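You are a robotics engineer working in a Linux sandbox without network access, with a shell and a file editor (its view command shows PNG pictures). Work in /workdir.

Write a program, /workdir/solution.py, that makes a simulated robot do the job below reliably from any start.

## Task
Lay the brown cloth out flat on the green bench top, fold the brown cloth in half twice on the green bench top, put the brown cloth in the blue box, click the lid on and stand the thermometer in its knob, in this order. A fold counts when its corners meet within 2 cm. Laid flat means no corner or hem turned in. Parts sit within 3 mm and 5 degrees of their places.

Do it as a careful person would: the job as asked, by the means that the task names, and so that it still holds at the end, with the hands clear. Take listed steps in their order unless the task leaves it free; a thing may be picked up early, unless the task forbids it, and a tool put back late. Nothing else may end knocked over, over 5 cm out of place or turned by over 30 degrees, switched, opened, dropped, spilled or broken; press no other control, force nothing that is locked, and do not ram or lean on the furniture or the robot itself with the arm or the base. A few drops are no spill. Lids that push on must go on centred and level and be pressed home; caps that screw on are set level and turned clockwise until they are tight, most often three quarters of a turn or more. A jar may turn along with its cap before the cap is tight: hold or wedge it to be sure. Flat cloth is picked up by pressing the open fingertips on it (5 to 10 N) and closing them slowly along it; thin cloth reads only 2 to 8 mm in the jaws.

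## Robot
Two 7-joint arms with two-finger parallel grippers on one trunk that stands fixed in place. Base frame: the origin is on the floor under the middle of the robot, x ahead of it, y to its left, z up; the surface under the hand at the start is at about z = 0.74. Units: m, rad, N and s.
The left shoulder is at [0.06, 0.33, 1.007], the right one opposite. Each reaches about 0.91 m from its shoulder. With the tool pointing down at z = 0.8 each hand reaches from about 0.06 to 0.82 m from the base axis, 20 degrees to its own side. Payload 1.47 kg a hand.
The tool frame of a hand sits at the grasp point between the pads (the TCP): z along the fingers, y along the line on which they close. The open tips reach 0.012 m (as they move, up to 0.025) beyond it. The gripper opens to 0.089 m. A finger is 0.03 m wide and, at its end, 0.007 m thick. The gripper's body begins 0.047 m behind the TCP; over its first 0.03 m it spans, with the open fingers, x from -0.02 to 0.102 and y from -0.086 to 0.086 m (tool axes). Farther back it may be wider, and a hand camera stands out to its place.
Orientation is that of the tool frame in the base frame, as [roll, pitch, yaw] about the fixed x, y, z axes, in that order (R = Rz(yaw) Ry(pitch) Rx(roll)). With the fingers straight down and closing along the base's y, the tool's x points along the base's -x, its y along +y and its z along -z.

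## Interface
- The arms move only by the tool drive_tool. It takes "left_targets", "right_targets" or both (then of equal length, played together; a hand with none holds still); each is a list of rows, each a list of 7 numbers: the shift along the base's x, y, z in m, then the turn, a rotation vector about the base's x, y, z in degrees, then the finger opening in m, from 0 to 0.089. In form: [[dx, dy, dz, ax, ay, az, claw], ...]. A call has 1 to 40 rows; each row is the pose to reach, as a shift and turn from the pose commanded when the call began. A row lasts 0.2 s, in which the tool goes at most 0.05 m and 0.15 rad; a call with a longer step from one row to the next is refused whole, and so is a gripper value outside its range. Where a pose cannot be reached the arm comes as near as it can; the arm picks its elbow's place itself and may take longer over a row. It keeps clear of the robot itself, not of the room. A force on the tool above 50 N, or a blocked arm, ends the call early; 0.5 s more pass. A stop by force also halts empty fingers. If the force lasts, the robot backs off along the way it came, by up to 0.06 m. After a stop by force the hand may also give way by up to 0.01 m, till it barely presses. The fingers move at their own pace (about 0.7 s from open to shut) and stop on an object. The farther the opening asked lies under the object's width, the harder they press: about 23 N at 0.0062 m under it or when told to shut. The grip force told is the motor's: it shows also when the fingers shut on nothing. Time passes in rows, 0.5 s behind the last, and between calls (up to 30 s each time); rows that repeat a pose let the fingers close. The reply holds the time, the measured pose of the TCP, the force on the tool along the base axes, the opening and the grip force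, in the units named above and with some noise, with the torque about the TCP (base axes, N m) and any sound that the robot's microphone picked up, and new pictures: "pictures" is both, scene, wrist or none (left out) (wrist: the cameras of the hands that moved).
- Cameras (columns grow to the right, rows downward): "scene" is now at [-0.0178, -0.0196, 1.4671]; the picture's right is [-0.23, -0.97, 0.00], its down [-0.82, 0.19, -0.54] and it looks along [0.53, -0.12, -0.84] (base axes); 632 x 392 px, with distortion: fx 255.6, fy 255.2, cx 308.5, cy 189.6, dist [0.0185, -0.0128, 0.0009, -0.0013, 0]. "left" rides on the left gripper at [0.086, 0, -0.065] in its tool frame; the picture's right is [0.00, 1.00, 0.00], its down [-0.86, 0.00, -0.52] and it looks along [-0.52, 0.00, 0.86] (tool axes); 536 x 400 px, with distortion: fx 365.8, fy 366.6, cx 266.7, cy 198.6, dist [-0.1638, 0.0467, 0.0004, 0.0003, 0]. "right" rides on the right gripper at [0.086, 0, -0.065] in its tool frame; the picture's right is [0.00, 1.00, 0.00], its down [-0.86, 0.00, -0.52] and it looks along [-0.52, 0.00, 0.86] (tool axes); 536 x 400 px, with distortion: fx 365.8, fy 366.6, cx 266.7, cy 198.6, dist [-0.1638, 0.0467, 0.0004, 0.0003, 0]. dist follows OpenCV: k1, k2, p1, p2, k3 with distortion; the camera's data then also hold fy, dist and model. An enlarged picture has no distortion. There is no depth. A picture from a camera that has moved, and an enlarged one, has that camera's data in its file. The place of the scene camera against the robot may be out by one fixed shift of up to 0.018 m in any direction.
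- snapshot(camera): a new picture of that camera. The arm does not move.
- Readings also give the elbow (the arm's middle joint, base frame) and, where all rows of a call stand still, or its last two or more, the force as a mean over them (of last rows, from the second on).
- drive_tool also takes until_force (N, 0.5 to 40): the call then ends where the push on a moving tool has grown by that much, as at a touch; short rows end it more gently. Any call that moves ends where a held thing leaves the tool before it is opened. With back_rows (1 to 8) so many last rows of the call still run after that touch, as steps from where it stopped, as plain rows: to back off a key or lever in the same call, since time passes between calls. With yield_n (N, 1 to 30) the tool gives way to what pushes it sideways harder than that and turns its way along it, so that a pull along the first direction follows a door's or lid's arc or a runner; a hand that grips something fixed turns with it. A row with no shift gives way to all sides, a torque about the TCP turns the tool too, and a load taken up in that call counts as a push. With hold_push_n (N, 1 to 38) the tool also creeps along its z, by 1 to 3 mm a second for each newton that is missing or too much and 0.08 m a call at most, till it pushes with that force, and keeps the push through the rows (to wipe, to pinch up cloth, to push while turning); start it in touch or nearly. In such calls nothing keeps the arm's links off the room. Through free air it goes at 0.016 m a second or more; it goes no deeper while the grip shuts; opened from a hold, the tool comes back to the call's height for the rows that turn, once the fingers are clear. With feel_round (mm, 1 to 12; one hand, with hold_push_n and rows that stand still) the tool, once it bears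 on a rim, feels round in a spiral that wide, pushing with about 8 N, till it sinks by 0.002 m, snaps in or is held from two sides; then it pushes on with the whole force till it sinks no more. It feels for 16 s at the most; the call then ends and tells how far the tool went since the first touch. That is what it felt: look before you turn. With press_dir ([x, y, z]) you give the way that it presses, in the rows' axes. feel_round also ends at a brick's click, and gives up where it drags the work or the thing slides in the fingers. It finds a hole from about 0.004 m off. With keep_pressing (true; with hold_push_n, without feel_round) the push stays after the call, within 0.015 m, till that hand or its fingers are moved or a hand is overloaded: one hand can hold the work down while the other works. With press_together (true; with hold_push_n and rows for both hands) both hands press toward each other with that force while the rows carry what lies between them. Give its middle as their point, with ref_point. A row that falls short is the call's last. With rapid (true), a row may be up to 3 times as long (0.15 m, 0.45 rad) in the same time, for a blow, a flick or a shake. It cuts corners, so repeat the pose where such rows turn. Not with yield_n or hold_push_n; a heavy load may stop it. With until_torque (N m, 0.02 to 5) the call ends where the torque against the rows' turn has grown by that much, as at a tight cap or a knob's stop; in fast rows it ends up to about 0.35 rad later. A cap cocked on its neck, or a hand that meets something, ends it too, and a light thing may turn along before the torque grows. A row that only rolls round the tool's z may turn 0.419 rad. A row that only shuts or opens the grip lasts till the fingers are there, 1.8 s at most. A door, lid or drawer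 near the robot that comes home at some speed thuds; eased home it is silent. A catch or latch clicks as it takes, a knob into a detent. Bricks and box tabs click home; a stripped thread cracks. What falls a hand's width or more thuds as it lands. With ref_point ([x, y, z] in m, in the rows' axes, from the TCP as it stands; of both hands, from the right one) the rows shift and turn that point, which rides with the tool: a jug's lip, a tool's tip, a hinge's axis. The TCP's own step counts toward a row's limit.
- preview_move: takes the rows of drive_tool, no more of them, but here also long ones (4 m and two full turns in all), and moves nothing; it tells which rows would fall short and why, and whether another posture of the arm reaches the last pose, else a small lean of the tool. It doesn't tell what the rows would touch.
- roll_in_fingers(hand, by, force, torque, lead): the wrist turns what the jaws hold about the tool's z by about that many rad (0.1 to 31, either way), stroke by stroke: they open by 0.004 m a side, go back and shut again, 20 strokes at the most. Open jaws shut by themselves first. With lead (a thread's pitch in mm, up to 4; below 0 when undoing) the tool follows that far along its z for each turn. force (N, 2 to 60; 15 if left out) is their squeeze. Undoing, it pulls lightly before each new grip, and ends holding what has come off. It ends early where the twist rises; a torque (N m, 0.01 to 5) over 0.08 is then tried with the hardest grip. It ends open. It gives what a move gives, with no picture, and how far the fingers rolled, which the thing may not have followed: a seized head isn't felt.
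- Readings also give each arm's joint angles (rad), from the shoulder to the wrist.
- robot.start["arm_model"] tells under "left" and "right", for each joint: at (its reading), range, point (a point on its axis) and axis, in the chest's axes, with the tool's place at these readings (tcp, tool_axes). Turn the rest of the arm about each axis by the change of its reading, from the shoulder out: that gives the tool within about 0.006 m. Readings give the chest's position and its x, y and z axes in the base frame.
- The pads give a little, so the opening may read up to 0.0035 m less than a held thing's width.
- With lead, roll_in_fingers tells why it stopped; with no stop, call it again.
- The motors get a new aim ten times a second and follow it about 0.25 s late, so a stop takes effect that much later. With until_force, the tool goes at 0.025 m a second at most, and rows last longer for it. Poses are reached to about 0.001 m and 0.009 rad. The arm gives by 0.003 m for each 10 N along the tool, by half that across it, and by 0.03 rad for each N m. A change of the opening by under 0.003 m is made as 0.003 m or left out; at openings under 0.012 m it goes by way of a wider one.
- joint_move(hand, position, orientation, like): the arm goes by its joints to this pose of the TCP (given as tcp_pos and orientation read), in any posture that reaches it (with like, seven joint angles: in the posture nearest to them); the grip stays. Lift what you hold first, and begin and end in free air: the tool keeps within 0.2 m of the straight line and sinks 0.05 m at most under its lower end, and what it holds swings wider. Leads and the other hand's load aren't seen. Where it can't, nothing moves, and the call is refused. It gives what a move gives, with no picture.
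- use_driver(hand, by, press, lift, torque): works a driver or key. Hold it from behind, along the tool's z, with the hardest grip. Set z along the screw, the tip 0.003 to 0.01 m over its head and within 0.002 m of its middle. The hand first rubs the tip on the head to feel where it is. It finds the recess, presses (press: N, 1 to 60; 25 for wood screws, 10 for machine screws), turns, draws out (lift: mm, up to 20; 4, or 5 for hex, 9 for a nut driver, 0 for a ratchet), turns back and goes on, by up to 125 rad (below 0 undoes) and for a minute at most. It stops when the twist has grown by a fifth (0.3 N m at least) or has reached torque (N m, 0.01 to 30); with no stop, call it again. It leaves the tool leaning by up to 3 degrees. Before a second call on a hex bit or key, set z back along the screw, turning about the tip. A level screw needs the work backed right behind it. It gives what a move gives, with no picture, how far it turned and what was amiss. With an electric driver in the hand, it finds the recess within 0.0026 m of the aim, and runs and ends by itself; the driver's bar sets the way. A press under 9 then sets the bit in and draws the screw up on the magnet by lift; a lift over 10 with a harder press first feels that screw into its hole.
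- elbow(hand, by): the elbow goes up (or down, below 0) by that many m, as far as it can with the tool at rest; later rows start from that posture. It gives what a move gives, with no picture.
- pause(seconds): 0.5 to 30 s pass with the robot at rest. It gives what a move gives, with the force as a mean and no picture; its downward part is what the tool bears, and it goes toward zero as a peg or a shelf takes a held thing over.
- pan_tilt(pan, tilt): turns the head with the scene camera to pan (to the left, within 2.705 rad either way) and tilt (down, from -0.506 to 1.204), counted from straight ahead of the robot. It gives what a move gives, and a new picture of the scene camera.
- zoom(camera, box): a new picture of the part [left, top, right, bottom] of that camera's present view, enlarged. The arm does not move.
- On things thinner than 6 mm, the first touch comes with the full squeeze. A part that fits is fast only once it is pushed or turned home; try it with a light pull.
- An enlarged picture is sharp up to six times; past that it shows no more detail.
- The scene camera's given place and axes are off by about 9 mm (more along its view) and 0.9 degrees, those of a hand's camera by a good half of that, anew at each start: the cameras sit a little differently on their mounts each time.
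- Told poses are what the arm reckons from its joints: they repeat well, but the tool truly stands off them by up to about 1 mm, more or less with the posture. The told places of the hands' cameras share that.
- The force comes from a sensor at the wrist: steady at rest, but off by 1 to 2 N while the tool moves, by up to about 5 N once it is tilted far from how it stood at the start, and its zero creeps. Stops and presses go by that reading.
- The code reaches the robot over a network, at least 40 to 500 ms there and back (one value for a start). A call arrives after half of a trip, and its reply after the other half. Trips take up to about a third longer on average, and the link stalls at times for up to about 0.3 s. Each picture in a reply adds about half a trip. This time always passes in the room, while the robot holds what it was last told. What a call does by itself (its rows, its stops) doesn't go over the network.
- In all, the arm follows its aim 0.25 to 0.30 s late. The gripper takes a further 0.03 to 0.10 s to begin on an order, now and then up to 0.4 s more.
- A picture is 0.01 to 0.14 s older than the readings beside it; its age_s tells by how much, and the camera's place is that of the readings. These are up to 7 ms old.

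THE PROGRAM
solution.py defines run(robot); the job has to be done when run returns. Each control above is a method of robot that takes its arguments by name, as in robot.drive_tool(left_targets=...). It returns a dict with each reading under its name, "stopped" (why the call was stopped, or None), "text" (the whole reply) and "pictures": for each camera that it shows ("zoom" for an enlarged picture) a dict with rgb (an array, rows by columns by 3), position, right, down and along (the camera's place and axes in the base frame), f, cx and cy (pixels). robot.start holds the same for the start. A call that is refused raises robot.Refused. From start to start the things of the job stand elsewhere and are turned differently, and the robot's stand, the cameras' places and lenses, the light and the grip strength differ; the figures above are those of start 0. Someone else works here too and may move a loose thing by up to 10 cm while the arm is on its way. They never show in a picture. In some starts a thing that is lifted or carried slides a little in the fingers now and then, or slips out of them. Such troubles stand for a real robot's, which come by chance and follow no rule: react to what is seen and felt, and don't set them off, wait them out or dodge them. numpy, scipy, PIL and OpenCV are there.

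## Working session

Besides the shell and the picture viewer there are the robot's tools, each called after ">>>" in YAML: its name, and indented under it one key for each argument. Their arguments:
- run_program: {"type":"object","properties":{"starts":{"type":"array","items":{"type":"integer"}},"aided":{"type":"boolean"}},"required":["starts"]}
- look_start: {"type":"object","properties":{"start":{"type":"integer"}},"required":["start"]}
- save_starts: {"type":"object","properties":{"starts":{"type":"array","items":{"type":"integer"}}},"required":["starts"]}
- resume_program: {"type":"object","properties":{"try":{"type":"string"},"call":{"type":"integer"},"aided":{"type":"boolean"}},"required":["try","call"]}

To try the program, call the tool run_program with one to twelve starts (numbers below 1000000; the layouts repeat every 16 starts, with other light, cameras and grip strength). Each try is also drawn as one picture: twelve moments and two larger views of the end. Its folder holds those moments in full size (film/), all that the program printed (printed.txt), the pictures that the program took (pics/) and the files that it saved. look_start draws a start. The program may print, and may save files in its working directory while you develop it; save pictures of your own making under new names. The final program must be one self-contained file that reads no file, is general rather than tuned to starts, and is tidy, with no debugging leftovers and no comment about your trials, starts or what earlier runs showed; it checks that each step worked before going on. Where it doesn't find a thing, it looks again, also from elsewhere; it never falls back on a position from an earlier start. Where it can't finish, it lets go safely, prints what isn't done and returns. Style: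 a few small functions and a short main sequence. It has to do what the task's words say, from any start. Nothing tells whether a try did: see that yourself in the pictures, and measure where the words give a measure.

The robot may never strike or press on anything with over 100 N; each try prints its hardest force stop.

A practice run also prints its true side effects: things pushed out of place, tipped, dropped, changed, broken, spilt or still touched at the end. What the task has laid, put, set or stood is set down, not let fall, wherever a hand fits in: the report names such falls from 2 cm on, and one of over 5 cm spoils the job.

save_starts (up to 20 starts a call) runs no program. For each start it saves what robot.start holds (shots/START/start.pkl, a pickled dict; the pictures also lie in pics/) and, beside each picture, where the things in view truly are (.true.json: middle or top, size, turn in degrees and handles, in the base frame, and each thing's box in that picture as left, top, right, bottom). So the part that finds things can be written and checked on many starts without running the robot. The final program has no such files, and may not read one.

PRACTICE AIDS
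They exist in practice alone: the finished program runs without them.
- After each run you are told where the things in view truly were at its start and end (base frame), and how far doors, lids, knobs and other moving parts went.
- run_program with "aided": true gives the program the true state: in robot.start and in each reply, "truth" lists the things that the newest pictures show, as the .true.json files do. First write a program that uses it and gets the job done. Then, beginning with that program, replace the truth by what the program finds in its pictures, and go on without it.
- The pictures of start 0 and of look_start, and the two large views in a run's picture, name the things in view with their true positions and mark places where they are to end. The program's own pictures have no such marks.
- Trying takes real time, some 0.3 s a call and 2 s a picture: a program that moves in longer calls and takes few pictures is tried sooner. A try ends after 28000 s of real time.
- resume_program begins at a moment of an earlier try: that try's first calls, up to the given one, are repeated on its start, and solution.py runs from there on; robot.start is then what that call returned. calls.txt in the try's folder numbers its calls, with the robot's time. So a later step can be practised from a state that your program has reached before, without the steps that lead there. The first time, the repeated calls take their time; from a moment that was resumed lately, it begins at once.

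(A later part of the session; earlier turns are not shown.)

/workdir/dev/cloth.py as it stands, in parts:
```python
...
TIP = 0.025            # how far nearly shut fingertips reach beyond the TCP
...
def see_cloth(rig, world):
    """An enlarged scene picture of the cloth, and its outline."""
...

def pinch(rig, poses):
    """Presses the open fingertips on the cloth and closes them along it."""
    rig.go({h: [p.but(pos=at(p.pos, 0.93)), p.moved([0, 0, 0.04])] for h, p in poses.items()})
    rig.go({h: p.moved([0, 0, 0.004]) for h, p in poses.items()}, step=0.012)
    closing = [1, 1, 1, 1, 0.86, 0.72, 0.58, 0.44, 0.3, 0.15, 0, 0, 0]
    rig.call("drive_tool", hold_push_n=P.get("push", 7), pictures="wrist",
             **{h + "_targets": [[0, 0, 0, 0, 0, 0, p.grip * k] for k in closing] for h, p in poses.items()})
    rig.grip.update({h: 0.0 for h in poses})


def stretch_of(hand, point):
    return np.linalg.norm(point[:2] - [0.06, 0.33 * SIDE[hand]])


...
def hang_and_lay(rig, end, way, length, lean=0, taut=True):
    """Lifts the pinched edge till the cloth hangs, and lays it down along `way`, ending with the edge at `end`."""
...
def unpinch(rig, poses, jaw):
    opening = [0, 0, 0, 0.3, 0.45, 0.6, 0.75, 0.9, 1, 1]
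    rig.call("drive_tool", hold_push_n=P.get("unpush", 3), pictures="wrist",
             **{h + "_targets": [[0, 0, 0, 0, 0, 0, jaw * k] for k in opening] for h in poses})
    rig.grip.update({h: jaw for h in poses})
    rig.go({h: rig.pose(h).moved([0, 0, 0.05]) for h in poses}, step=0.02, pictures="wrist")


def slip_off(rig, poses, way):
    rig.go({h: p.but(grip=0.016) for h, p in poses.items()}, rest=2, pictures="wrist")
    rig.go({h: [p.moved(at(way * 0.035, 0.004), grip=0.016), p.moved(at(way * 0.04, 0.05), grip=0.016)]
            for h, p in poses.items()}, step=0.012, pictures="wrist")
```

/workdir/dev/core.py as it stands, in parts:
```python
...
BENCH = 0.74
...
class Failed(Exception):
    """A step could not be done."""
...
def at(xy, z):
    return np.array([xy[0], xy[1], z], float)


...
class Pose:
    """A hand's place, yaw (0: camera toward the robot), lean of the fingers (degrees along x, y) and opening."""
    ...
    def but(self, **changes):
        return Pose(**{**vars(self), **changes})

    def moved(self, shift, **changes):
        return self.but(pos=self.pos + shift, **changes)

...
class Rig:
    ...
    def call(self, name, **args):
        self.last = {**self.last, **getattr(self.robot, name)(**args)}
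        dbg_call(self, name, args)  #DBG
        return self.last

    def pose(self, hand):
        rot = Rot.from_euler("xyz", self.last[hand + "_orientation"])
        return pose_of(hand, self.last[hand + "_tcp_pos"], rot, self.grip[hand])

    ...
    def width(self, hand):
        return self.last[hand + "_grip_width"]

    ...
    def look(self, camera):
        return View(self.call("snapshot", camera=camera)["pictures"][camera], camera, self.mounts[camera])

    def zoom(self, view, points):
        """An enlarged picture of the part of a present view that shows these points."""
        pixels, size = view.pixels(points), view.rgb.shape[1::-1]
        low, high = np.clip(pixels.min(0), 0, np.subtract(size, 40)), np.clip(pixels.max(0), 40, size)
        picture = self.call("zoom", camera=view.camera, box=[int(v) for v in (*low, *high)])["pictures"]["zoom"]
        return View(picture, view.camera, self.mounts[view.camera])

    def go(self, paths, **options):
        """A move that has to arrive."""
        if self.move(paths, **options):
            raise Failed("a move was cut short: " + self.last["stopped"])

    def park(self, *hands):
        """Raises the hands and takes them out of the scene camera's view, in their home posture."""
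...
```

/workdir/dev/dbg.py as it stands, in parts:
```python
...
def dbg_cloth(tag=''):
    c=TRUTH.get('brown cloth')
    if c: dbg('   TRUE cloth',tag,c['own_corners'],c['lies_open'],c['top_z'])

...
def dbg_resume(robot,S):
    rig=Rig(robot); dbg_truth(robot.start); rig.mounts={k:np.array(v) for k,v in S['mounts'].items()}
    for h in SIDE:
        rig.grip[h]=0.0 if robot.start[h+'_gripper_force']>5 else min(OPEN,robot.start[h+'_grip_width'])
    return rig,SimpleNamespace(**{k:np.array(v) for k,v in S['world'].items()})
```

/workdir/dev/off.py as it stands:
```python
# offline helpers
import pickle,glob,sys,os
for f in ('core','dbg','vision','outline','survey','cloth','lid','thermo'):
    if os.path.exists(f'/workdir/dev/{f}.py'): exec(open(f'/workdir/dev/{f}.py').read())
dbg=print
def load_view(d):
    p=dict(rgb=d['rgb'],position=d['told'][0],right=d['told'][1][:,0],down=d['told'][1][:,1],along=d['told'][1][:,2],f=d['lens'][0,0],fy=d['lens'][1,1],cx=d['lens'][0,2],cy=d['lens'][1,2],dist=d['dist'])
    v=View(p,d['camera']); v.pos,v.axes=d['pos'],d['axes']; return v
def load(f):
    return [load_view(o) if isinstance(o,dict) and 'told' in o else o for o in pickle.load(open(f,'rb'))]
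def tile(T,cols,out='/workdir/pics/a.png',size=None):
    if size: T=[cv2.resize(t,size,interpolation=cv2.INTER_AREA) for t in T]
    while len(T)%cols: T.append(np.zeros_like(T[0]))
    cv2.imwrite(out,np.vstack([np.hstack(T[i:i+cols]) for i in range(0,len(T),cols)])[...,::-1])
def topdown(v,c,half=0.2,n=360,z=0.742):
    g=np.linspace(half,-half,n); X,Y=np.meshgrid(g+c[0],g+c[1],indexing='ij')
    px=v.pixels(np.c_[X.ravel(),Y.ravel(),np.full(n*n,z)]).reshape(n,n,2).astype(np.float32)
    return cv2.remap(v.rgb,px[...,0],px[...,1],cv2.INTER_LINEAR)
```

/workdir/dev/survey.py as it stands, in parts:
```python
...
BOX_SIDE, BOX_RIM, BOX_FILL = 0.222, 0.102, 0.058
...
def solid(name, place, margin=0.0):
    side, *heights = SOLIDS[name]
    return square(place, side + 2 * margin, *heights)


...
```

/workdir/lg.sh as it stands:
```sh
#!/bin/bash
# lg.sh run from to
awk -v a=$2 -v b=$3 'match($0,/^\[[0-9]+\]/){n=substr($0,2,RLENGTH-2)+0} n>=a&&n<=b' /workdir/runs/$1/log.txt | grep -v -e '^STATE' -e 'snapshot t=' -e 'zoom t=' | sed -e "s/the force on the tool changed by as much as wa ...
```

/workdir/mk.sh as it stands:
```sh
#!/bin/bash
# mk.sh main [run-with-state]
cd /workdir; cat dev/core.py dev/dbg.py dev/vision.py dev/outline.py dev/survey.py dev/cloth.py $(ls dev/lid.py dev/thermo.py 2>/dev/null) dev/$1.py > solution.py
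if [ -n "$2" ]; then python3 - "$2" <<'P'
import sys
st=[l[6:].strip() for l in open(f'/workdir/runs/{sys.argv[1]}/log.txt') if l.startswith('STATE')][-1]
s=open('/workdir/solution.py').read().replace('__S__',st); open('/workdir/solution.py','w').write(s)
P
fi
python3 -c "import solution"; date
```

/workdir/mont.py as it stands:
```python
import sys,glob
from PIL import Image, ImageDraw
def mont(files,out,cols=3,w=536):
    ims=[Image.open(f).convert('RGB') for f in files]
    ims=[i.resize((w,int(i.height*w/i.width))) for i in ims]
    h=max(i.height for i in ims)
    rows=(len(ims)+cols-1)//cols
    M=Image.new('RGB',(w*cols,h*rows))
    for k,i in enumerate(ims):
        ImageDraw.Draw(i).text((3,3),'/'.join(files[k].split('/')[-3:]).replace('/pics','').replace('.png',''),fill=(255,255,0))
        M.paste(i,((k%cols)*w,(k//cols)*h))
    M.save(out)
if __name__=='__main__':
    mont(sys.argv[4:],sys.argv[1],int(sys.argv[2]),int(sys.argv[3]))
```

```bash
cd /workdir && ./lg.sh 010_start4 0 200 230 | grep -v ' go '; p=runs/010_start4/pics; python3 mont.py pics/a.png 8 200 $(ls $p/*_left.png | tail -16) $(ls $p/*_right.png | tail -16) $(ls $p/*zoom.png | tail -1)
```

```text
TRIAL 0.036 7 7
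[4]   t=72.0 | l [0.641,0.1549,0.766] y90 l[0,0] F[-2.3,-0.4,7.5] w0.0368 | r [0.6419,-0.1213,0.7654] y-90 l[0,0] F[-0.4,-0.9,6.8] w0.036
[5]   t=79.7 | l [0.6411,0.1543,0.7661] y90 l[0,0] F[-2.3,-0.4,7.2] w0.0023 | r [0.6419,-0.1212,0.7656] y-90 l[1,0] F[-0.2,0.5,6.2] w0.0023
[6]   t=82.3 | l [0.6415,0.1552,0.7656] y90 l[1,0] F[-0.6,0.8,6.7] w0.038 | r [0.6423,-0.1215,0.765] y-90 l[0,0] F[0.0,-0.1,6.3] w0.0376
TRIAL 0.036 7 14
[9]   t=87.0 | l [0.6119,0.1553,0.7663] y90 l[0,0] F[-1.8,-0.4,6.5] w0.0352 | r [0.6113,-0.1211,0.7657] y-90 l[0,0] F[-1.2,-0.9,7.6] w0.036
[10]   t=96.1 | l [0.6126,0.155,0.7662] y90 l[0,0] F[-0.7,-0.6,6.9] w0.0023 | r [0.6116,-0.1205,0.7657] y-90 l[1,0] F[-0.3,0.0,6.7] w0.0023
[11]   t=98.5 | l [0.6126,0.155,0.7657] y90 l[1,0] F[-0.6,-0.1,6.5] w0.0376 | r [0.6119,-0.1208,0.7652] y-90 l[1,0] F[0.3,0.0,5.9] w0.0376
TRIAL 0.036 10 7
[14]   t=103.2 | l [0.5819,0.1546,0.7662] y90 l[0,0] F[-1.9,0.2,10.5] w0.0364 | r [0.5815,-0.121,0.7656] y-90 l[0,0] F[-1.2,-0.3,9.2] w0.036
[15]   t=110.9 | l [0.582,0.1543,0.7665] y90 l[0,0] F[-1.6,-0.5,9.9] w0.0048 | r [0.582,-0.1203,0.7656] y-90 l[1,0] F[-1.7,-0.7,11.0] w0.0023
[16]   t=113.7 | l [0.5829,0.1542,0.7653] y90 l[0,0] F[-1.1,0.4,9.6] w0.0384 | r [0.5829,-0.1206,0.7652] y-90 l[1,0] F[-0.8,-0.1,9.7] w0.0352
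TRIAL 0.036 5 7
[19]   t=118.4 | l [0.551,0.1542,0.7661] y90 l[0,0] F[-1.5,0.1,5.6] w0.0356 | r [0.5512,-0.1217,0.7658] y-90 l[0,0] F[-0.8,0.3,5.4] w0.0352
[20]   t=126.5 | l [0.5512,0.1541,0.7663] y90 l[0,0] F[-1.1,0.0,5.1] w0.0023 | r [0.5514,-0.1211,0.7692] y-90 l[0,0] F[-1.6,-0.2,6.9] w0.0023
[21]   t=128.9 | l [0.5515,0.1542,0.7659] y90 l[0,0] F[-0.5,0.1,4.7] w0.038 | r [0.5507,-0.1217,0.7656] y-90 l[0,0] F[-0.5,-0.5,3.8] w0.0376
TRIAL 0.025 7 7
[24]   t=133.6 | l [0.5207,0.1549,0.7666] y90 l[0,0] F[-1.3,0.0,6.2] w0.0248 | r [0.5211,-0.1214,0.7663] y-90 l[0,0] F[-1.5,-0.3,7.0] w0.0248
[25]   t=141.1 | l [0.521,0.1542,0.7662] y90 l[1,0] F[-0.9,-0.4,6.8] w0.0016 | r [0.5217,-0.1209,0.7659] y-90 l[1,0] F[-0.7,-0.4,7.9] w0.0023
[26]   t=147.9 | l [0.521,0.1546,0.7661] y90 l[0,0] F[-1.2,-0.3,6.5] w0.0264 | r [0.5215,-0.1212,0.7662] y-90 l[0,0] F[-0.2,0.1,6.2] w0.026
TRIAL 0.05 7 7
[29]   t=152.7 | l [0.4913,0.1538,0.7644] y90 l[0,0] F[-2.0,0.9,8.0] w0.0501 | r [0.4915,-0.1216,0.7637] y-90 l[0,0] F[-1.6,-1.3,7.3] w0.0504
[30]   t=155.5 | l [0.4921,0.1536,0.7665] y90 l[1,0] F[-1.0,-0.8,7.2] w0.0023 | r [0.4914,-0.121,0.7658] y-90 l[1,0] F[0.3,0.0,6.5] w0.0029
[31]   t=157.7 | l [0.4915,0.1541,0.764] y90 l[0,0] F[-0.8,-1.1,4.5] w0.0528 | r [0.4908,-0.1215,0.7633] y-90 l[0,0] F[-0.8,-0.2,5.3] w0.0524
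TRIAL 0.025 10 10
[34]   t=162.4 | l [0.4613,0.1541,0.7666] y90 l[0,0] F[-1.0,1.1,8.5] w0.0252 | r [0.4615,-0.1213,0.7663] y-90 l[0,0] F[-1.0,-1.2,9.6] w0.0252
[35]   t=166.3 | l [0.4621,0.1533,0.7663] y90 l[0,0] F[-1.3,0.0,10.2] w0.002 | r [0.4618,-0.1209,0.7658] y-90 l[1,0] F[-1.1,0.3,11.0] w0.002
[36]   t=173.5 | l [0.4618,0.1534,0.7662] y90 l[0,0] F[-0.9,0.0,10.1] w0.0268 | r [0.4625,-0.1209,0.7657] y-90 l[0,0] F[-0.6,-1.0,9.1] w0.0268
TRIAL 0.05 10 10
[39]   t=178.3 | l [0.4315,0.1537,0.7643] y90 l[0,0] F[-1.4,-0.4,9.1] w0.0508 | r [0.4315,-0.1211,0.7629] y-90 l[0,1] F[-1.1,-1.4,9.8] w0.0508
[40]   t=187.8 | l [0.4327,0.1535,0.7661] y90 l[0,0] F[-2.0,-0.4,11.3] w0.0029 | r [0.4327,-0.1202,0.7659] y-90 l[0,0] F[0.3,-1.5,11.0] w0.0068
[41]   t=200.4 | l [0.4319,0.1538,0.7618] y90 l[0,0] F[-0.6,-0.2,8.4] w0.0536 | r [0.4307,-0.1206,0.7616] y-90 l[0,0] F[-0.2,-0.3,4.1] w0.0536
[43] park  t=205.2 | l [0.3498,0.4398,1.1003] y90 l[0,0] F[-0.7,-0.7,-0.2] w0.0888 q[0.9,-0.9,-0.7,2.1,-0.5,1.7,-1.3] | r [0.3494,-0.4395,1.0999] y-90 l[0,0] F[-0.7,-0.3,0.0] w0.0884 q[0.4,-0.7,-0.5,2.2,-0.3,1.6,-1.6]
   TRUE cloth  [[0.694,0.186,0.741],[0.694,-0.136,0.742],[0.412,-0.145,0.744],[0.427,0.166,0.744]] 0.88 0.764
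```

View /workdir/pics/a.png

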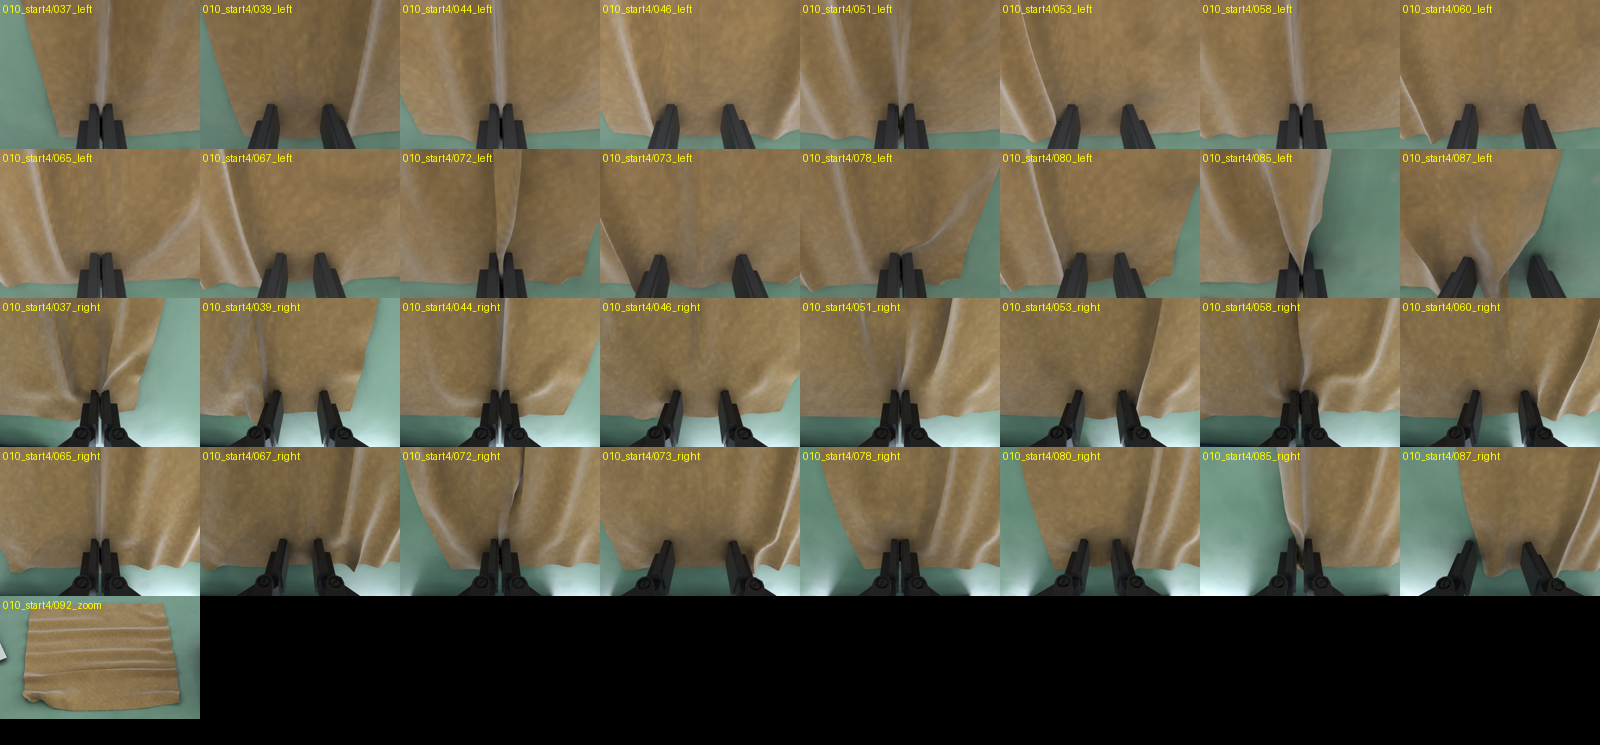

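```bash
cd /workdir && python3 - <<'E'
s=open('dev/cloth.py').read()
a=s.index('def pinch(rig'); b=s.index('def stretch_of')
s=s[:a]+'''def press(rig, openings, force):
    """Keeps the fingertips pressed down while each hand goes through its list of openings."""
    rig.call("drive_tool", hold_push_n=force, pictures="wrist",
             **{h + "_targets": [[0, 0, 0, 0, 0, 0, float(g)] for g in grips] for h, grips in openings.items()})
    rig.grip.update({h: grips[-1] for h, grips in openings.items()})


def pinch(rig, poses, layers=1):
    """Presses the open fingertips on the cloth and closes them along it; tries again where nothing is caught."""
    rig.go({h: [p.but(pos=at(p.pos, 0.93)), p.moved([0, 0, 0.04])] for h, p in poses.items()})
    for force in (7, 9, 9):
        rig.go({h: [p.moved([0, 0, 0.02]), p.moved([0, 0, 0.003 + 0.001 * layers])] for h, p in poses.items()}, step=0.012)
        press(rig, {h: [p.grip] * 6 for h, p in poses.items()}, force)
        press(rig, {h: np.r_[np.linspace(p.grip, 0, 9)[1:], 0] for h, p in poses.items()}, force)
        poses = {h: p.but(grip=p.grip + 0.006) for h, p in poses.items() if rig.width(h) < 0.0014 * layers}
        if not poses:
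            return
        rig.go({h: rig.pose(h).moved([0, 0, 0.004], grip=0.016) for h in poses}, rest=1)
        rig.go({h: rig.pose(h).moved([0, 0, 0.02]) for h in poses})
    raise Failed("the fingers do not catch the cloth")


'''+s[b:]
open('dev/cloth.py','w').write(s)
E
./mk.sh e4 008_start4
```

```text
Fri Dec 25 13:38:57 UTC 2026
```

>>> resume_program:
  try: "008_start4"
  call: 22
  aided: true

```text
start 4: the program ran to its end; ended at 157 s after 35 calls; force stops 0; side effects: none; picture: runs/011_start4/film.png
truly, at the start (base frame, m): brown cloth middle [0.487, -0.034, 0.757], its own corners [[0.529, 0.016, 0.741], [0.589, -0.031, 0.741], [0.406, -0.157, 0.742], [0.424, 0.081, 0.742]], 33% lying open; green bench top top [0.6, 0.0, 0.74], turned -90.0 degrees; blue box top [0.47, -0.325, 0.798], turned -90.0 degrees; thermometer middle [0.302, 0.284, 0.768], turned 79.0 degrees; white lid middle [0.588, 0.375, 0.76], turned 116.0 degrees; thermometer stand middle [0.324, 0.321, 0.758], turned -111.0 degrees; blue box middle [0.47, -0.325, 0.791], turned -90.0 degrees
truly, at the end (base frame, m): brown cloth middle [0.543, 0.006, 0.742], its own corners [[0.622, 0.17, 0.747], [0.62, -0.153, 0.741], [0.594, -0.156, 0.741], [0.608, 0.154, 0.746]], 51% lying open; green bench top top [0.6, 0.0, 0.74], turned -90.0 degrees; blue box top [0.465, -0.332, 0.798], turned -87.0 degrees; thermometer middle [0.302, 0.284, 0.768], turned 79.0 degrees; white lid middle [0.588, 0.375, 0.76], turned 116.0 degrees; blue box middle [0.465, -0.332, 0.791], turned -87.0 degrees; thermometer stand middle [0.324, 0.321, 0.758], turned -111.0 degrees
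real 232.61326670646667
```

```bash
cd /workdir && ./lg.sh 011_start4 0 200 200 | grep -v ' go<pinch'; p=runs/011_start4/pics; python3 mont.py pics/a.png 6 266 $(ls $p/*.png | tail -n +3)
```

```text
   TRUE cloth  [[0.689,0.186,0.741],[0.687,-0.138,0.742],[0.377,-0.148,0.751],[0.371,0.162,0.741]] 0.98 0.753
[6] press<pinch  t=73.2 | l [0.6704,0.1644,0.7661] y47 l[0,0] F[-1.9,0.3,6.8] w0.0364 | r [0.6672,-0.1163,0.7655] y-44 l[0,0] F[-1.7,-0.1,8.0] w0.036
[7] press<pinch  t=82.0 | l [0.6702,0.1629,0.7663] y47 l[0,0] F[-0.2,-0.7,6.7] w0.0036 | r [0.6672,-0.1158,0.7653] y-45 l[0,0] F[-1.5,0.1,7.0] w0.0
[11] press<pinch  t=88.0 | r [0.6678,-0.1161,0.7648] y-45 l[0,0] F[-2.1,-0.1,9.7] w0.0424
[12] press<pinch  t=95.5 | r [0.6683,-0.1151,0.766] y-44 l[0,0] F[-0.7,0.9,8.8] w0.006
[13] go<hang_and_lay  t=102.3 | l [0.3232,0.1456,1.0703] y47 l[0,0] F[-0.3,-1.5,-0.4] w0.0023 | r [0.3227,-0.1356,1.0675] y-44 l[0,0] F[-0.1,1.1,0.2] w0.0016
[14] hang_and_lay  t=103.5 | l [0.3237,0.1474,1.0704] y47 l[0,0] F[-0.6,-2.7,-0.5] w0.0023 | r [0.3225,-0.1371,1.0684] y-44 l[0,0] F[-0.1,2.3,0.1] w0.0016 stopped in row 3 (left hand): FORCE
half 0.1402547802360258
[16] go<hang_and_lay  t=109.4 | l [0.6544,0.1455,0.7691] y48 l[0,0] F[-0.4,-0.5,-0.2] w0.0023 | r [0.6572,-0.1351,0.7738] y-44 l[0,0] F[-2.1,0.1,7.9] w0.002
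[17] unpinch  t=112.4 | l [0.6549,0.1455,0.7659] y48 l[0,0] F[-1.3,0.1,3.8] w0.04 | r [0.6558,-0.1359,0.7654] y-44 l[0,0] F[0.1,-0.3,3.2] w0.0396
[18] go<unpinch  t=114.0 | l [0.6543,0.1461,0.8148] y48 l[0,0] F[-0.6,0.0,-0.3] w0.04 | r [0.6554,-0.1362,0.8131] y-44 l[0,0] F[-0.1,0.1,0.2] w0.0396
[19] park  t=118.2 | l [0.3498,0.4388,1.0995] y90 l[0,0] F[-0.2,-0.5,-0.6] w0.0888 q[0.8,-0.8,-0.7,2.1,-0.5,1.7,-1.4] | r [0.3502,-0.4397,1.1001] y-90 l[0,0] F[-0.2,-0.1,0.1] w0.0888 q[0.4,-0.7,-0.5,2
   TRUE cloth  [[0.684,0.17,0.746],[0.695,-0.149,0.741],[0.383,-0.17,0.746],[0.367,0.147,0.741]] 0.97 0.75
[24] press<pinch  t=125.7 | l [0.5279,0.1396,0.7665] y93 l[0,0] F[-2.0,0.6,7.4] w0.0304 | r [0.5395,-0.14,0.7658] y-88 l[0,0] F[0.0,0.1,6.5] w0.0304
[25] press<pinch  t=133.5 | l [0.5279,0.1395,0.7664] y93 l[0,0] F[-2.1,-0.4,6.9] w0.0023 | r [0.5398,-0.1403,0.7656] y-88 l[0,0] F[-0.5,0.1,6.4] w0.0023
[26] go<hang_and_lay  t=138.1 | l [0.6388,0.146,0.9207] y90 l[0,0] F[-0.7,-0.3,-0.4] w0.0023 | r [0.6374,-0.1359,0.9208] y-90 l[0,0] F[-0.3,-0.4,0.1] w0.0023
[27] hang_and_lay  t=139.3 | l [0.6385,0.1482,0.9214] y90 l[0,0] F[-0.5,-1.2,-0.5] w0.0023 | r [0.6376,-0.1384,0.9214] y-90 l[0,0] F[-0.3,1.0,0.1] w0.0023 stopped in row 3 (right hand): FORCE
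half 0.14130070655792312
[29] go<hang_and_lay  t=143.0 | l [0.4602,0.1465,0.7707] y91 l[30,0] F[-0.7,-0.5,-0.2] w0.0023 | r [0.4606,-0.1378,0.7715] y-90 l[30,0] F[-0.3,-0.1,0.0] w0.0023
[30] go<slip_off  t=144.4 | l [0.4603,0.1464,0.7707] y90 l[30,0] F[-0.6,-0.2,-0.3] w0.0164 | r [0.4593,-0.1359,0.7707] y-90 l[30,0] F[-0.1,-0.2,0.2] w0.0164
[31] go<slip_off  t=146.7 | l [0.4199,0.1461,0.8215] y90 l[30,0] F[-0.7,-0.5,0.0] w0.0164 | r [0.4198,-0.1366,0.8205] y-90 l[30,0] F[-0.3,-0.2,-0.2] w0.0164
[32] park  t=149.7 | l [0.3497,0.4396,1.1004] y90 l[0,0] F[-0.5,-0.1,-0.7] w0.0888 q[2.2,0.6,-2.8,2.2,0.2,1.6,-2.2] | r [0.3497,-0.4392,1.1004] y-90 l[0,0] F[-0.4,-0.3,0.0] w0.0888 q[2.2,0.6,-2.8,2.2,
[33] reset_posture<park joint_move t=153.1 | l [0.3497,0.44,1.1001] y90 l[0,0] F[-0.6,-0.5,-0.5] w0.0888 q[0.6,-0.7,-0.6,2.2,-0.4,1.6,-1.5]
[34] reset_posture<park joint_move t=156.8 | r [0.3497,-0.4404,1.1005] y-90 l[0,0] F[-0.2,-0.3,0.0] w0.0888 q[0.6,-0.7,-0.6,2.2,-0.4,1.6,-1.5]
   TRUE cloth  [[0.622,0.17,0.747],[0.62,-0.153,0.741],[0.594,-0.156,0.741],[0.608,0.154,0.746]] 0.51 0.756
```

View /workdir/pics/a.png

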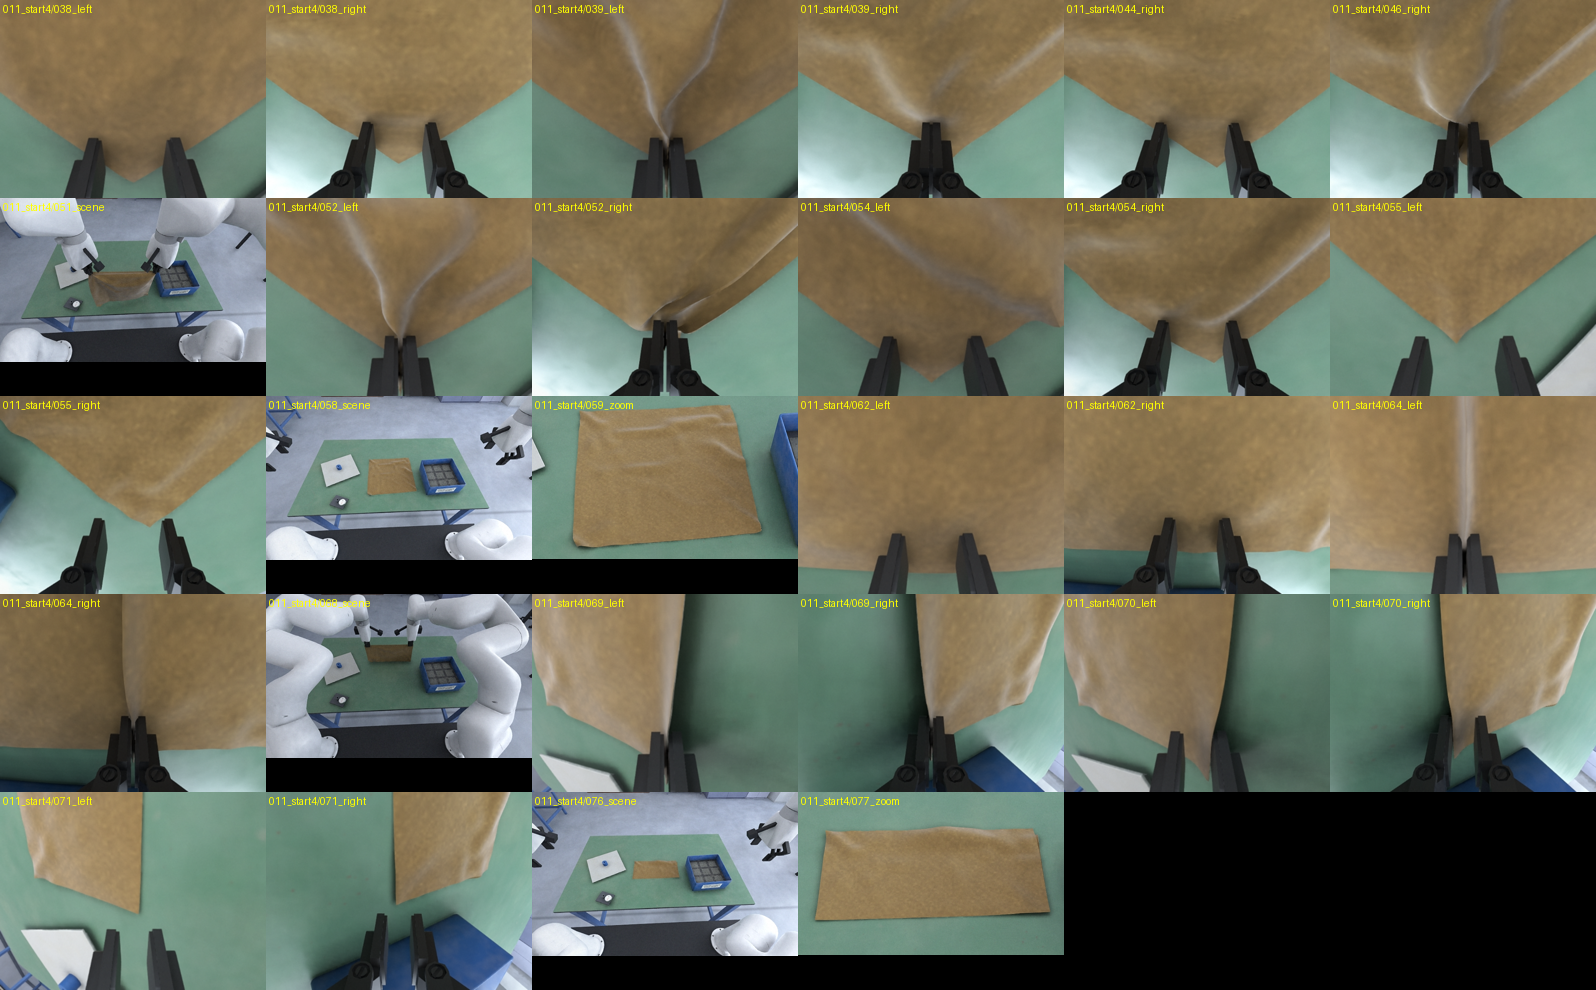

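```bash
cd /workdir && cat > /tmp/v.py <<'E'
exec(open('/workdir/dev/off.py').read())
T=[]
for f in sorted(glob.glob('runs/011_start4/*_cloth.pkl')):
    v,line,tr=load(f); print({k:tr[k] for k in tr if k not in('box',)})
    T.append(topdown(v,(line.min(0)+line.max(0))/2,0.19,300))
    for c in tr['own_corners']:
        im=topdown(v,c,0.04,300); cv2.circle(im,(150,150),2,(255,0,0),-1); T.append(im)
tile(T,5)
E
python3 /tmp/v.py
```

```text
{'name': 'brown cloth', 'centre': [0.53, 0.017, 0.741], 'corners': [[0.687, -0.138, 0.742], [0.689, 0.186, 0.741], [0.377, 0.171, 0.749], [0.377, -0.148, 0.751]], 'top_z': 0.753, 'own_corners': [[0.689, 0.186, 0.741], [0.687, -0.138, 0.742], [0.377, -0.148, 0.751], [0.371, 0.162, 0.741]], 'lies_open': 0.98}
{'name': 'brown cloth', 'centre': [0.531, 0.001, 0.742], 'corners': [[0.695, -0.149, 0.741], [0.684, 0.17, 0.746], [0.367, 0.147, 0.741], [0.383, -0.17, 0.746]], 'top_z': 0.75, 'own_corners': [[0.684, 0.17, 0.746], [0.695, -0.149, 0.741], [0.383, -0.17, 0.746], [0.367, 0.147, 0.741]], 'lies_open': 0.97}
{'name': 'brown cloth', 'centre': [0.543, 0.006, 0.742], 'corners': [[0.62, -0.153, 0.741], [0.622, 0.17, 0.747], [0.46, 0.17, 0.743], [0.459, -0.158, 0.745]], 'top_z': 0.756, 'own_corners': [[0.622, 0.17, 0.747], [0.62, -0.153, 0.741], [0.594, -0.156, 0.741], [0.608, 0.154, 0.746]], 'lies_open': 0.51}
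```

View /workdir/pics/a.png

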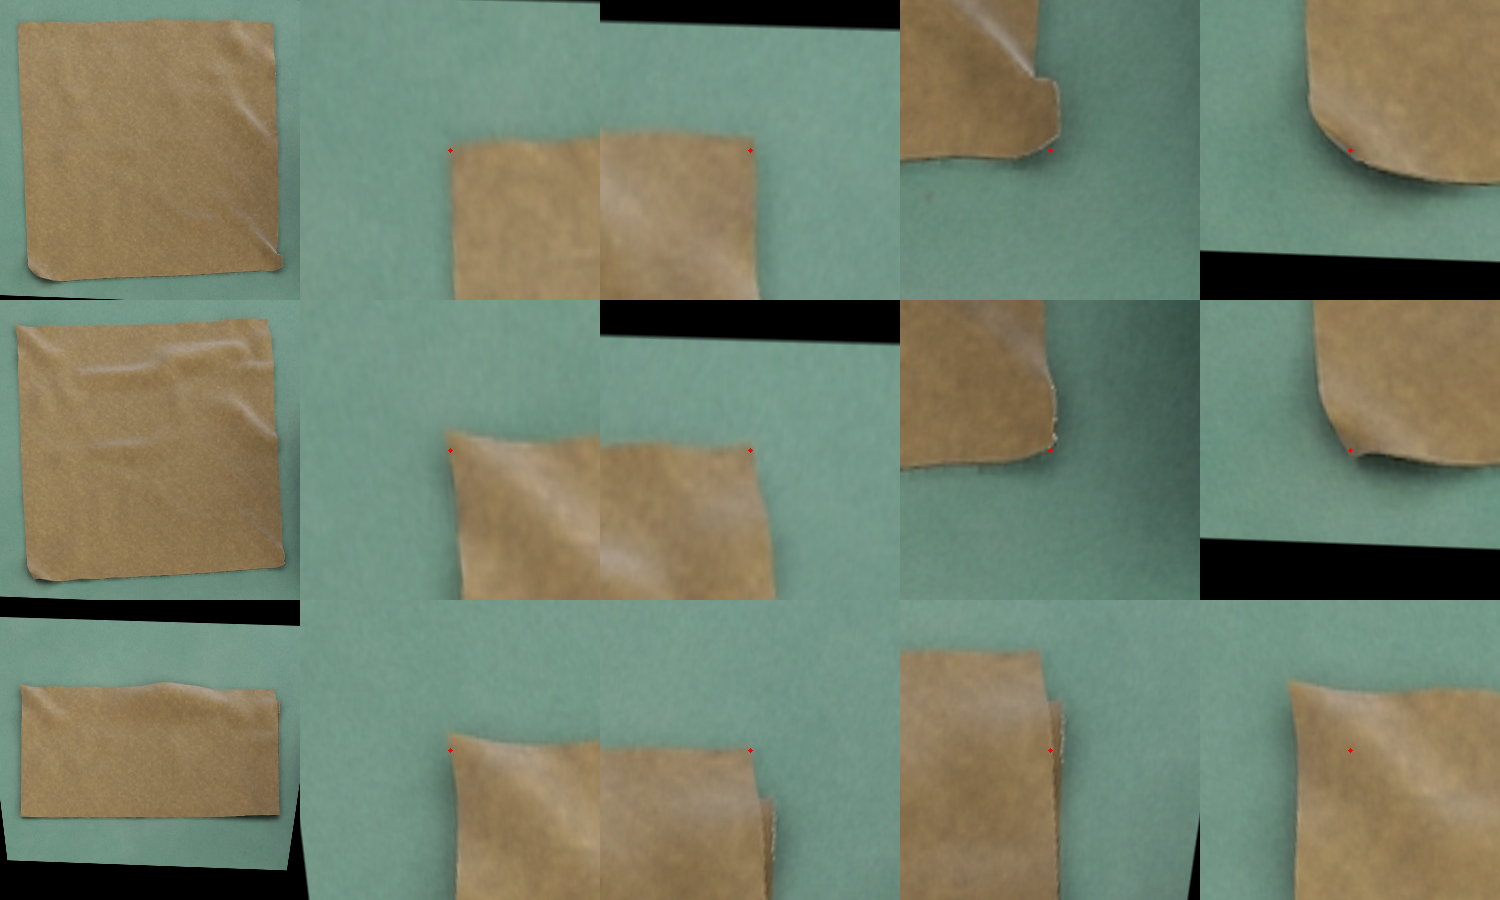

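```bash
cd /workdir && cat > dev/e6.py <<'E'

P={}
S=__S__
def run(robot):
    global JAW
    rig,world=dbg_resume(robot,S)
    world.box=np.array([0.465,-0.332,3.0])
    JAW=0.036
    poses={'left':Pose([0.595,0.008,BENCH+TIP],180,grip=JAW),'right':Pose([0.477,0.006,BENCH+TIP],0,grip=JAW)}
    pinch(rig,poses,layers=2)
    way=np.array([0,-1.0])
    end=hang_and_lay(rig,np.array([0.53,-0.04]),way,0.15,lean=25)
    slip_off(rig,end,way)
    rig.park()
    view,line=see_cloth(rig,world)
    c=np.array(TRUTH['brown cloth']['corners'])[:,:2]; m=c.mean(0)
    e=c[np.argsort(c[:,1])[:2]].mean(0)
    p=Pose(at(e+[0,0.017],BENCH+TIP),-90,grip=JAW)
    pinch(rig,{'right':p},layers=2)
    p=p.but(grip=0)
    b=world.box[:2]; z=BENCH+BOX_FILL+TIP
    rig.go({'right':[p.moved([0,0,0.19]),p.but(pos=at(b+[0,0.085],z+0.22))]},step=0.02,rest=2,pictures='both')
    rig.go({'right':[p.but(pos=at(b+[0,0.07],z+0.14)),p.but(pos=at(b+[0,-0.035],z+0.025)),p.but(pos=at(b+[0,-0.06],z+0.006))]},step=0.015,pictures='both')
    unpinch(rig,['right'],JAW)
    rig.park()
    v=rig.look('scene'); rig.zoom(v,solid('box',world.box,0.02)); dbg_cloth()
    print('real',_time.time()-_T0)
E
./mk.sh e6 008_start4; tail -4 runs/011_start4/calls.txt
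```

```text
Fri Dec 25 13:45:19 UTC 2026
54 153.1 s joint_move
55 156.8 s joint_move
56 156.9 s snapshot
57 157.1 s zoom
```

>>> resume_program:
  try: "011_start4"
  call: 55
  aided: true

```text
start 4: the program ran to its end; ended at 229 s after 26 calls; force stops 0; side effects: none; picture: runs/012_start4/film.png
truly, at the start (base frame, m): brown cloth middle [0.487, -0.034, 0.757], its own corners [[0.529, 0.016, 0.741], [0.589, -0.031, 0.741], [0.406, -0.157, 0.742], [0.424, 0.081, 0.742]], 33% lying open; green bench top top [0.6, 0.0, 0.74], turned -90.0 degrees; blue box top [0.47, -0.325, 0.798], turned -90.0 degrees; thermometer middle [0.302, 0.284, 0.768], turned 79.0 degrees; white lid middle [0.588, 0.375, 0.76], turned 116.0 degrees; thermometer stand middle [0.324, 0.321, 0.758], turned -111.0 degrees; blue box middle [0.47, -0.325, 0.791], turned -90.0 degrees
truly, at the end (base frame, m): brown cloth middle [0.455, -0.319, 0.806], its own corners [[0.552, -0.279, 0.801], [0.535, -0.259, 0.808], [0.505, -0.223, 0.808], [0.499, -0.242, 0.817]], 26% lying open; green bench top top [0.6, 0.0, 0.74], turned -90.0 degrees; blue box top [0.465, -0.332, 0.798], turned -87.0 degrees; thermometer middle [0.302, 0.284, 0.768], turned 79.0 degrees; white lid middle [0.588, 0.375, 0.76], turned 116.0 degrees; blue box middle [0.465, -0.332, 0.791], turned -87.0 degrees; thermometer stand middle [0.324, 0.321, 0.758], turned -111.0 degrees
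real 464.7267918586731
```

```bash
cd /workdir && ./lg.sh 012_start4 0 200 220 ; p=runs/012_start4/pics; python3 mont.py pics/a.png 6 266 $(ls $p/*.png | grep -v /000)
```

```text
[2] go<pinch  t=162.8 | l [0.5945,0.0083,0.8047] y180 l[0,0] F[-0.4,-0.5,-0.4] w0.0356 | r [0.4772,0.0057,0.8053] y-0 l[0,0] F[-0.2,-0.4,-0.1] w0.036
[3] go<pinch  t=164.3 | l [0.5953,0.0078,0.77] y180 l[0,0] F[-0.6,-0.4,-0.2] w0.0356 | r [0.4772,0.0056,0.7701] y0 l[0,0] F[-0.3,-0.3,0.1] w0.036
[4] press<pinch  t=166.2 | l [0.5964,0.0069,0.767] y180 l[0,0] F[-1.5,0.6,6.9] w0.0356 | r [0.4782,0.0066,0.7659] y0 l[0,0] F[-1.2,-0.7,6.7] w0.036
[5] press<pinch  t=175.0 | l [0.5968,0.0064,0.7673] y180 l[0,0] F[-1.7,-0.2,7.5] w0.0048 | r [0.4796,0.0066,0.7663] y0 l[0,0] F[-0.8,-0.8,7.6] w0.004
[6] go<hang_and_lay  t=179.0 | l [0.5866,0.1513,0.9294] y180 l[0,0] F[-0.8,-0.6,-0.7] w0.0023 | r [0.4687,0.1494,0.9302] y0 l[-1,0] F[-0.3,-0.5,-0.4] w0.004
[7] hang_and_lay  t=180.2 | l [0.5888,0.1505,0.9304] y180 l[0,0] F[-2.2,-0.3,-0.1] w0.0023 | r [0.4688,0.1496,0.9309] y0 l[0,0] F[1.3,-0.6,-0.2] w0.004 stopped in row 3 (right hand): FORCE
half 0.05800220829269536
[9] go<hang_and_lay  t=184.1 | l [0.588,-0.0381,0.7695] y181 l[0,25] F[-0.8,0.0,-0.8] w0.0023 | r [0.4712,-0.0399,0.7706] y1 l[0,25] F[-0.3,-0.2,0.4] w0.004
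[10] go<slip_off  t=185.5 | l [0.5883,-0.0408,0.7713] y180 l[0,25] F[-0.5,0.2,-0.2] w0.0164 | r [0.472,-0.0402,0.7705] y0 l[0,25] F[-0.4,-0.4,-0.2] w0.016
[11] go<slip_off  t=186.9 | l [0.5883,-0.0507,0.7722] y180 l[0,25] F[-0.4,0.0,-0.4] w0.0164 | r [0.4721,-0.0638,0.7734] y-0 l[0,25] F[-0.6,-0.6,-0.2] w0.016 left hand SHORT: row 2 (row 2: the arm would meet the other arm
[12] park  t=188.4 | l [0.5862,-0.0496,0.842] y181 l[0,25] F[-0.7,0.0,0.2] w0.0164 q[0.6,1.3,1.0,0.4,-1.3,1.9,0.9] | r [0.4717,-0.0637,0.8417] y-0 l[0,25] F[-0.3,-0.3,-0.2] w0.016 q[-0.6,0.3,1.1,2.3,0.2,0.5,-2.9] left ha
[13] reset_posture<park joint_move t=192.0 | l [0.35,0.4397,1.1] y90 l[0,0] F[-0.6,-0.4,-0.6] w0.0164 q[0.6,-0.7,-0.6,2.1,-0.4,1.6,-1.5]
[14] reset_posture<park joint_move t=194.7 | r [0.35,-0.4402,1.1002] y-90 l[0,0] F[-0.5,-0.5,0.2] w0.016 q[0.6,-0.7,-0.6,2.1,-0.4,1.6,-1.5]
   TRUE cloth  [[0.61,0.12,0.746],[0.609,0.087,0.742],[0.581,0.116,0.741],[0.563,0.14,0.752]] 0.27 0.769
[17] go<pinch  t=199.4 | r [0.5341,-0.0234,0.8053] y-90 l[0,0] F[-0.4,-0.4,-0.3] w0.0356
[18] go<pinch  t=200.8 | r [0.5343,-0.0234,0.7698] y-90 l[0,0] F[-0.2,-0.4,0.8] w0.0356
[19] press<pinch  t=202.7 | r [0.5346,-0.0228,0.7674] y-90 l[0,0] F[-1.7,-1.0,7.1] w0.036
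[20] press<pinch  t=211.3 | r [0.5351,-0.0224,0.7678] y-90 l[0,0] F[-1.1,-1.0,6.6] w0.0064
[21] go  t=217.0 | r [0.4636,-0.248,1.0385] y-90 l[0,0] F[-0.4,-0.4,-0.3] w0.0029
[22] go  t=221.8 | r [0.4663,-0.3926,0.831] y-90 l[0,0] F[-0.8,0.4,5.8] w0.0029
[23] unpinch  t=225.5 | r [0.4657,-0.3922,0.8251] y-90 l[0,0] F[-0.3,-0.6,4.5] w0.0356
[24] go<unpinch  t=226.8 | r [0.4653,-0.3927,0.8739] y-90 l[0,0] F[-0.2,-0.5,-0.1] w0.0356
[25] park  t=229.0 | l [0.35,0.4399,1.1001] y90 l[0,0] F[-0.6,-0.3,-0.1] w0.0888 q[0.6,-0.7,-0.6,2.1,-0.4,1.6,-1.5] | r [0.3495,-0.44,1.1001] y-90 l[0,0] F[-0.4,-0.5,-0.3] w0.0888 q[0.4,-0.7,-0.5,2.2,-0.3,1.6,-1.6]
   TRUE cloth  [[0.552,-0.279,0.801],[0.535,-0.259,0.808],[0.505,-0.223,0.808],[0.499,-0.242,0.817]] 0.26 0.827
```

View /workdir/pics/a.png

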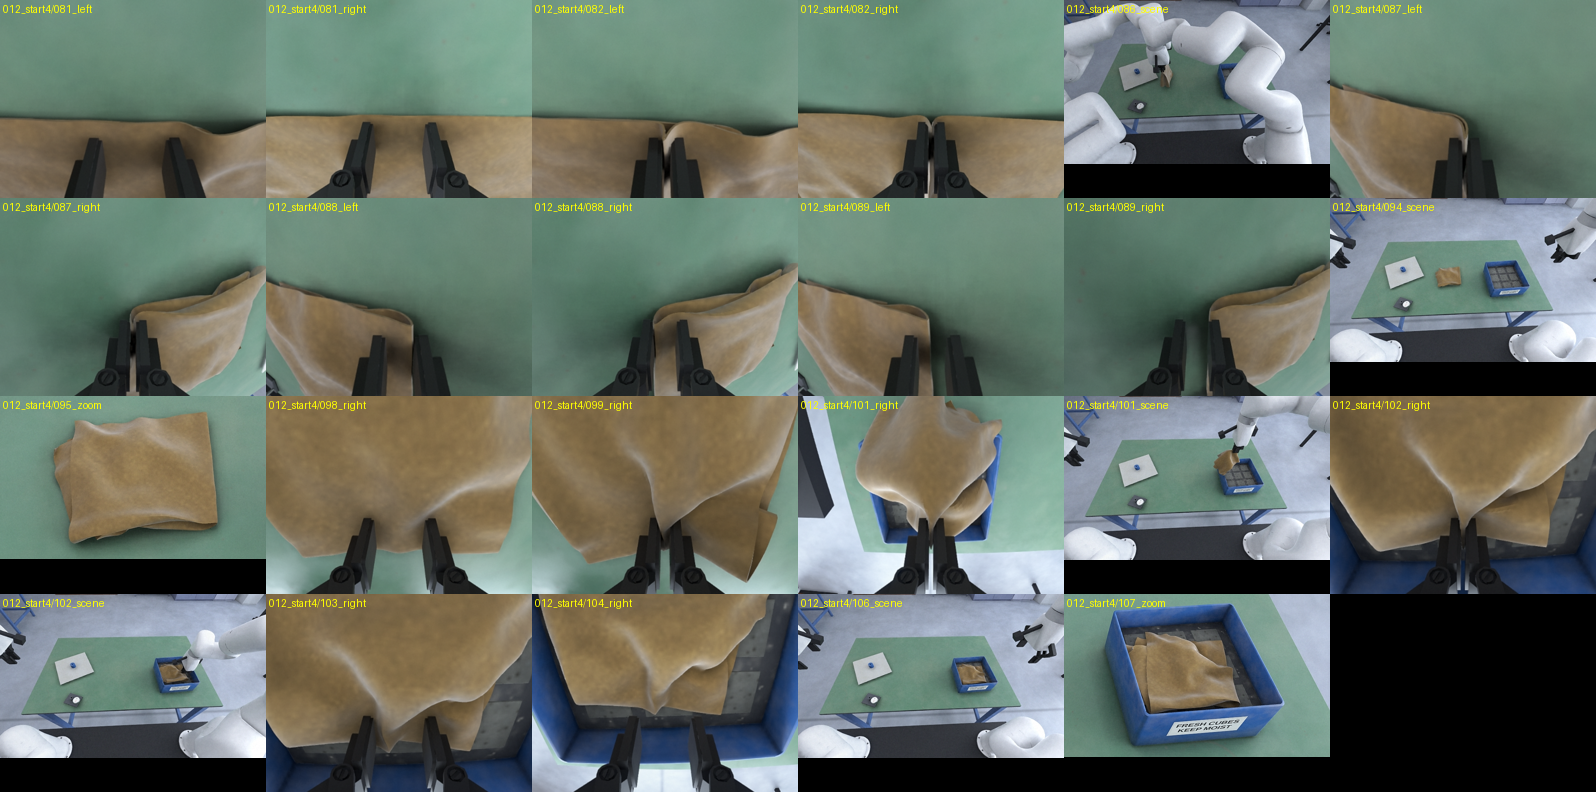

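```bash
cd /workdir && p=runs/012_start4/pics; python3 mont.py pics/a.png 3 536 $p/082_left.png $p/087_left.png $p/088_left.png $p/082_right.png $p/088_right.png $p/095_zoom.png; ls runs/012_start4/film
```

```text
00_60s.png
01_71s.png
02_88s.png
03_102s.png
04_118s.png
05_134s.png
06_153s.png
07_175s.png
08_192s.png
09_211s.png
10_222s.png
11_229s.png
```

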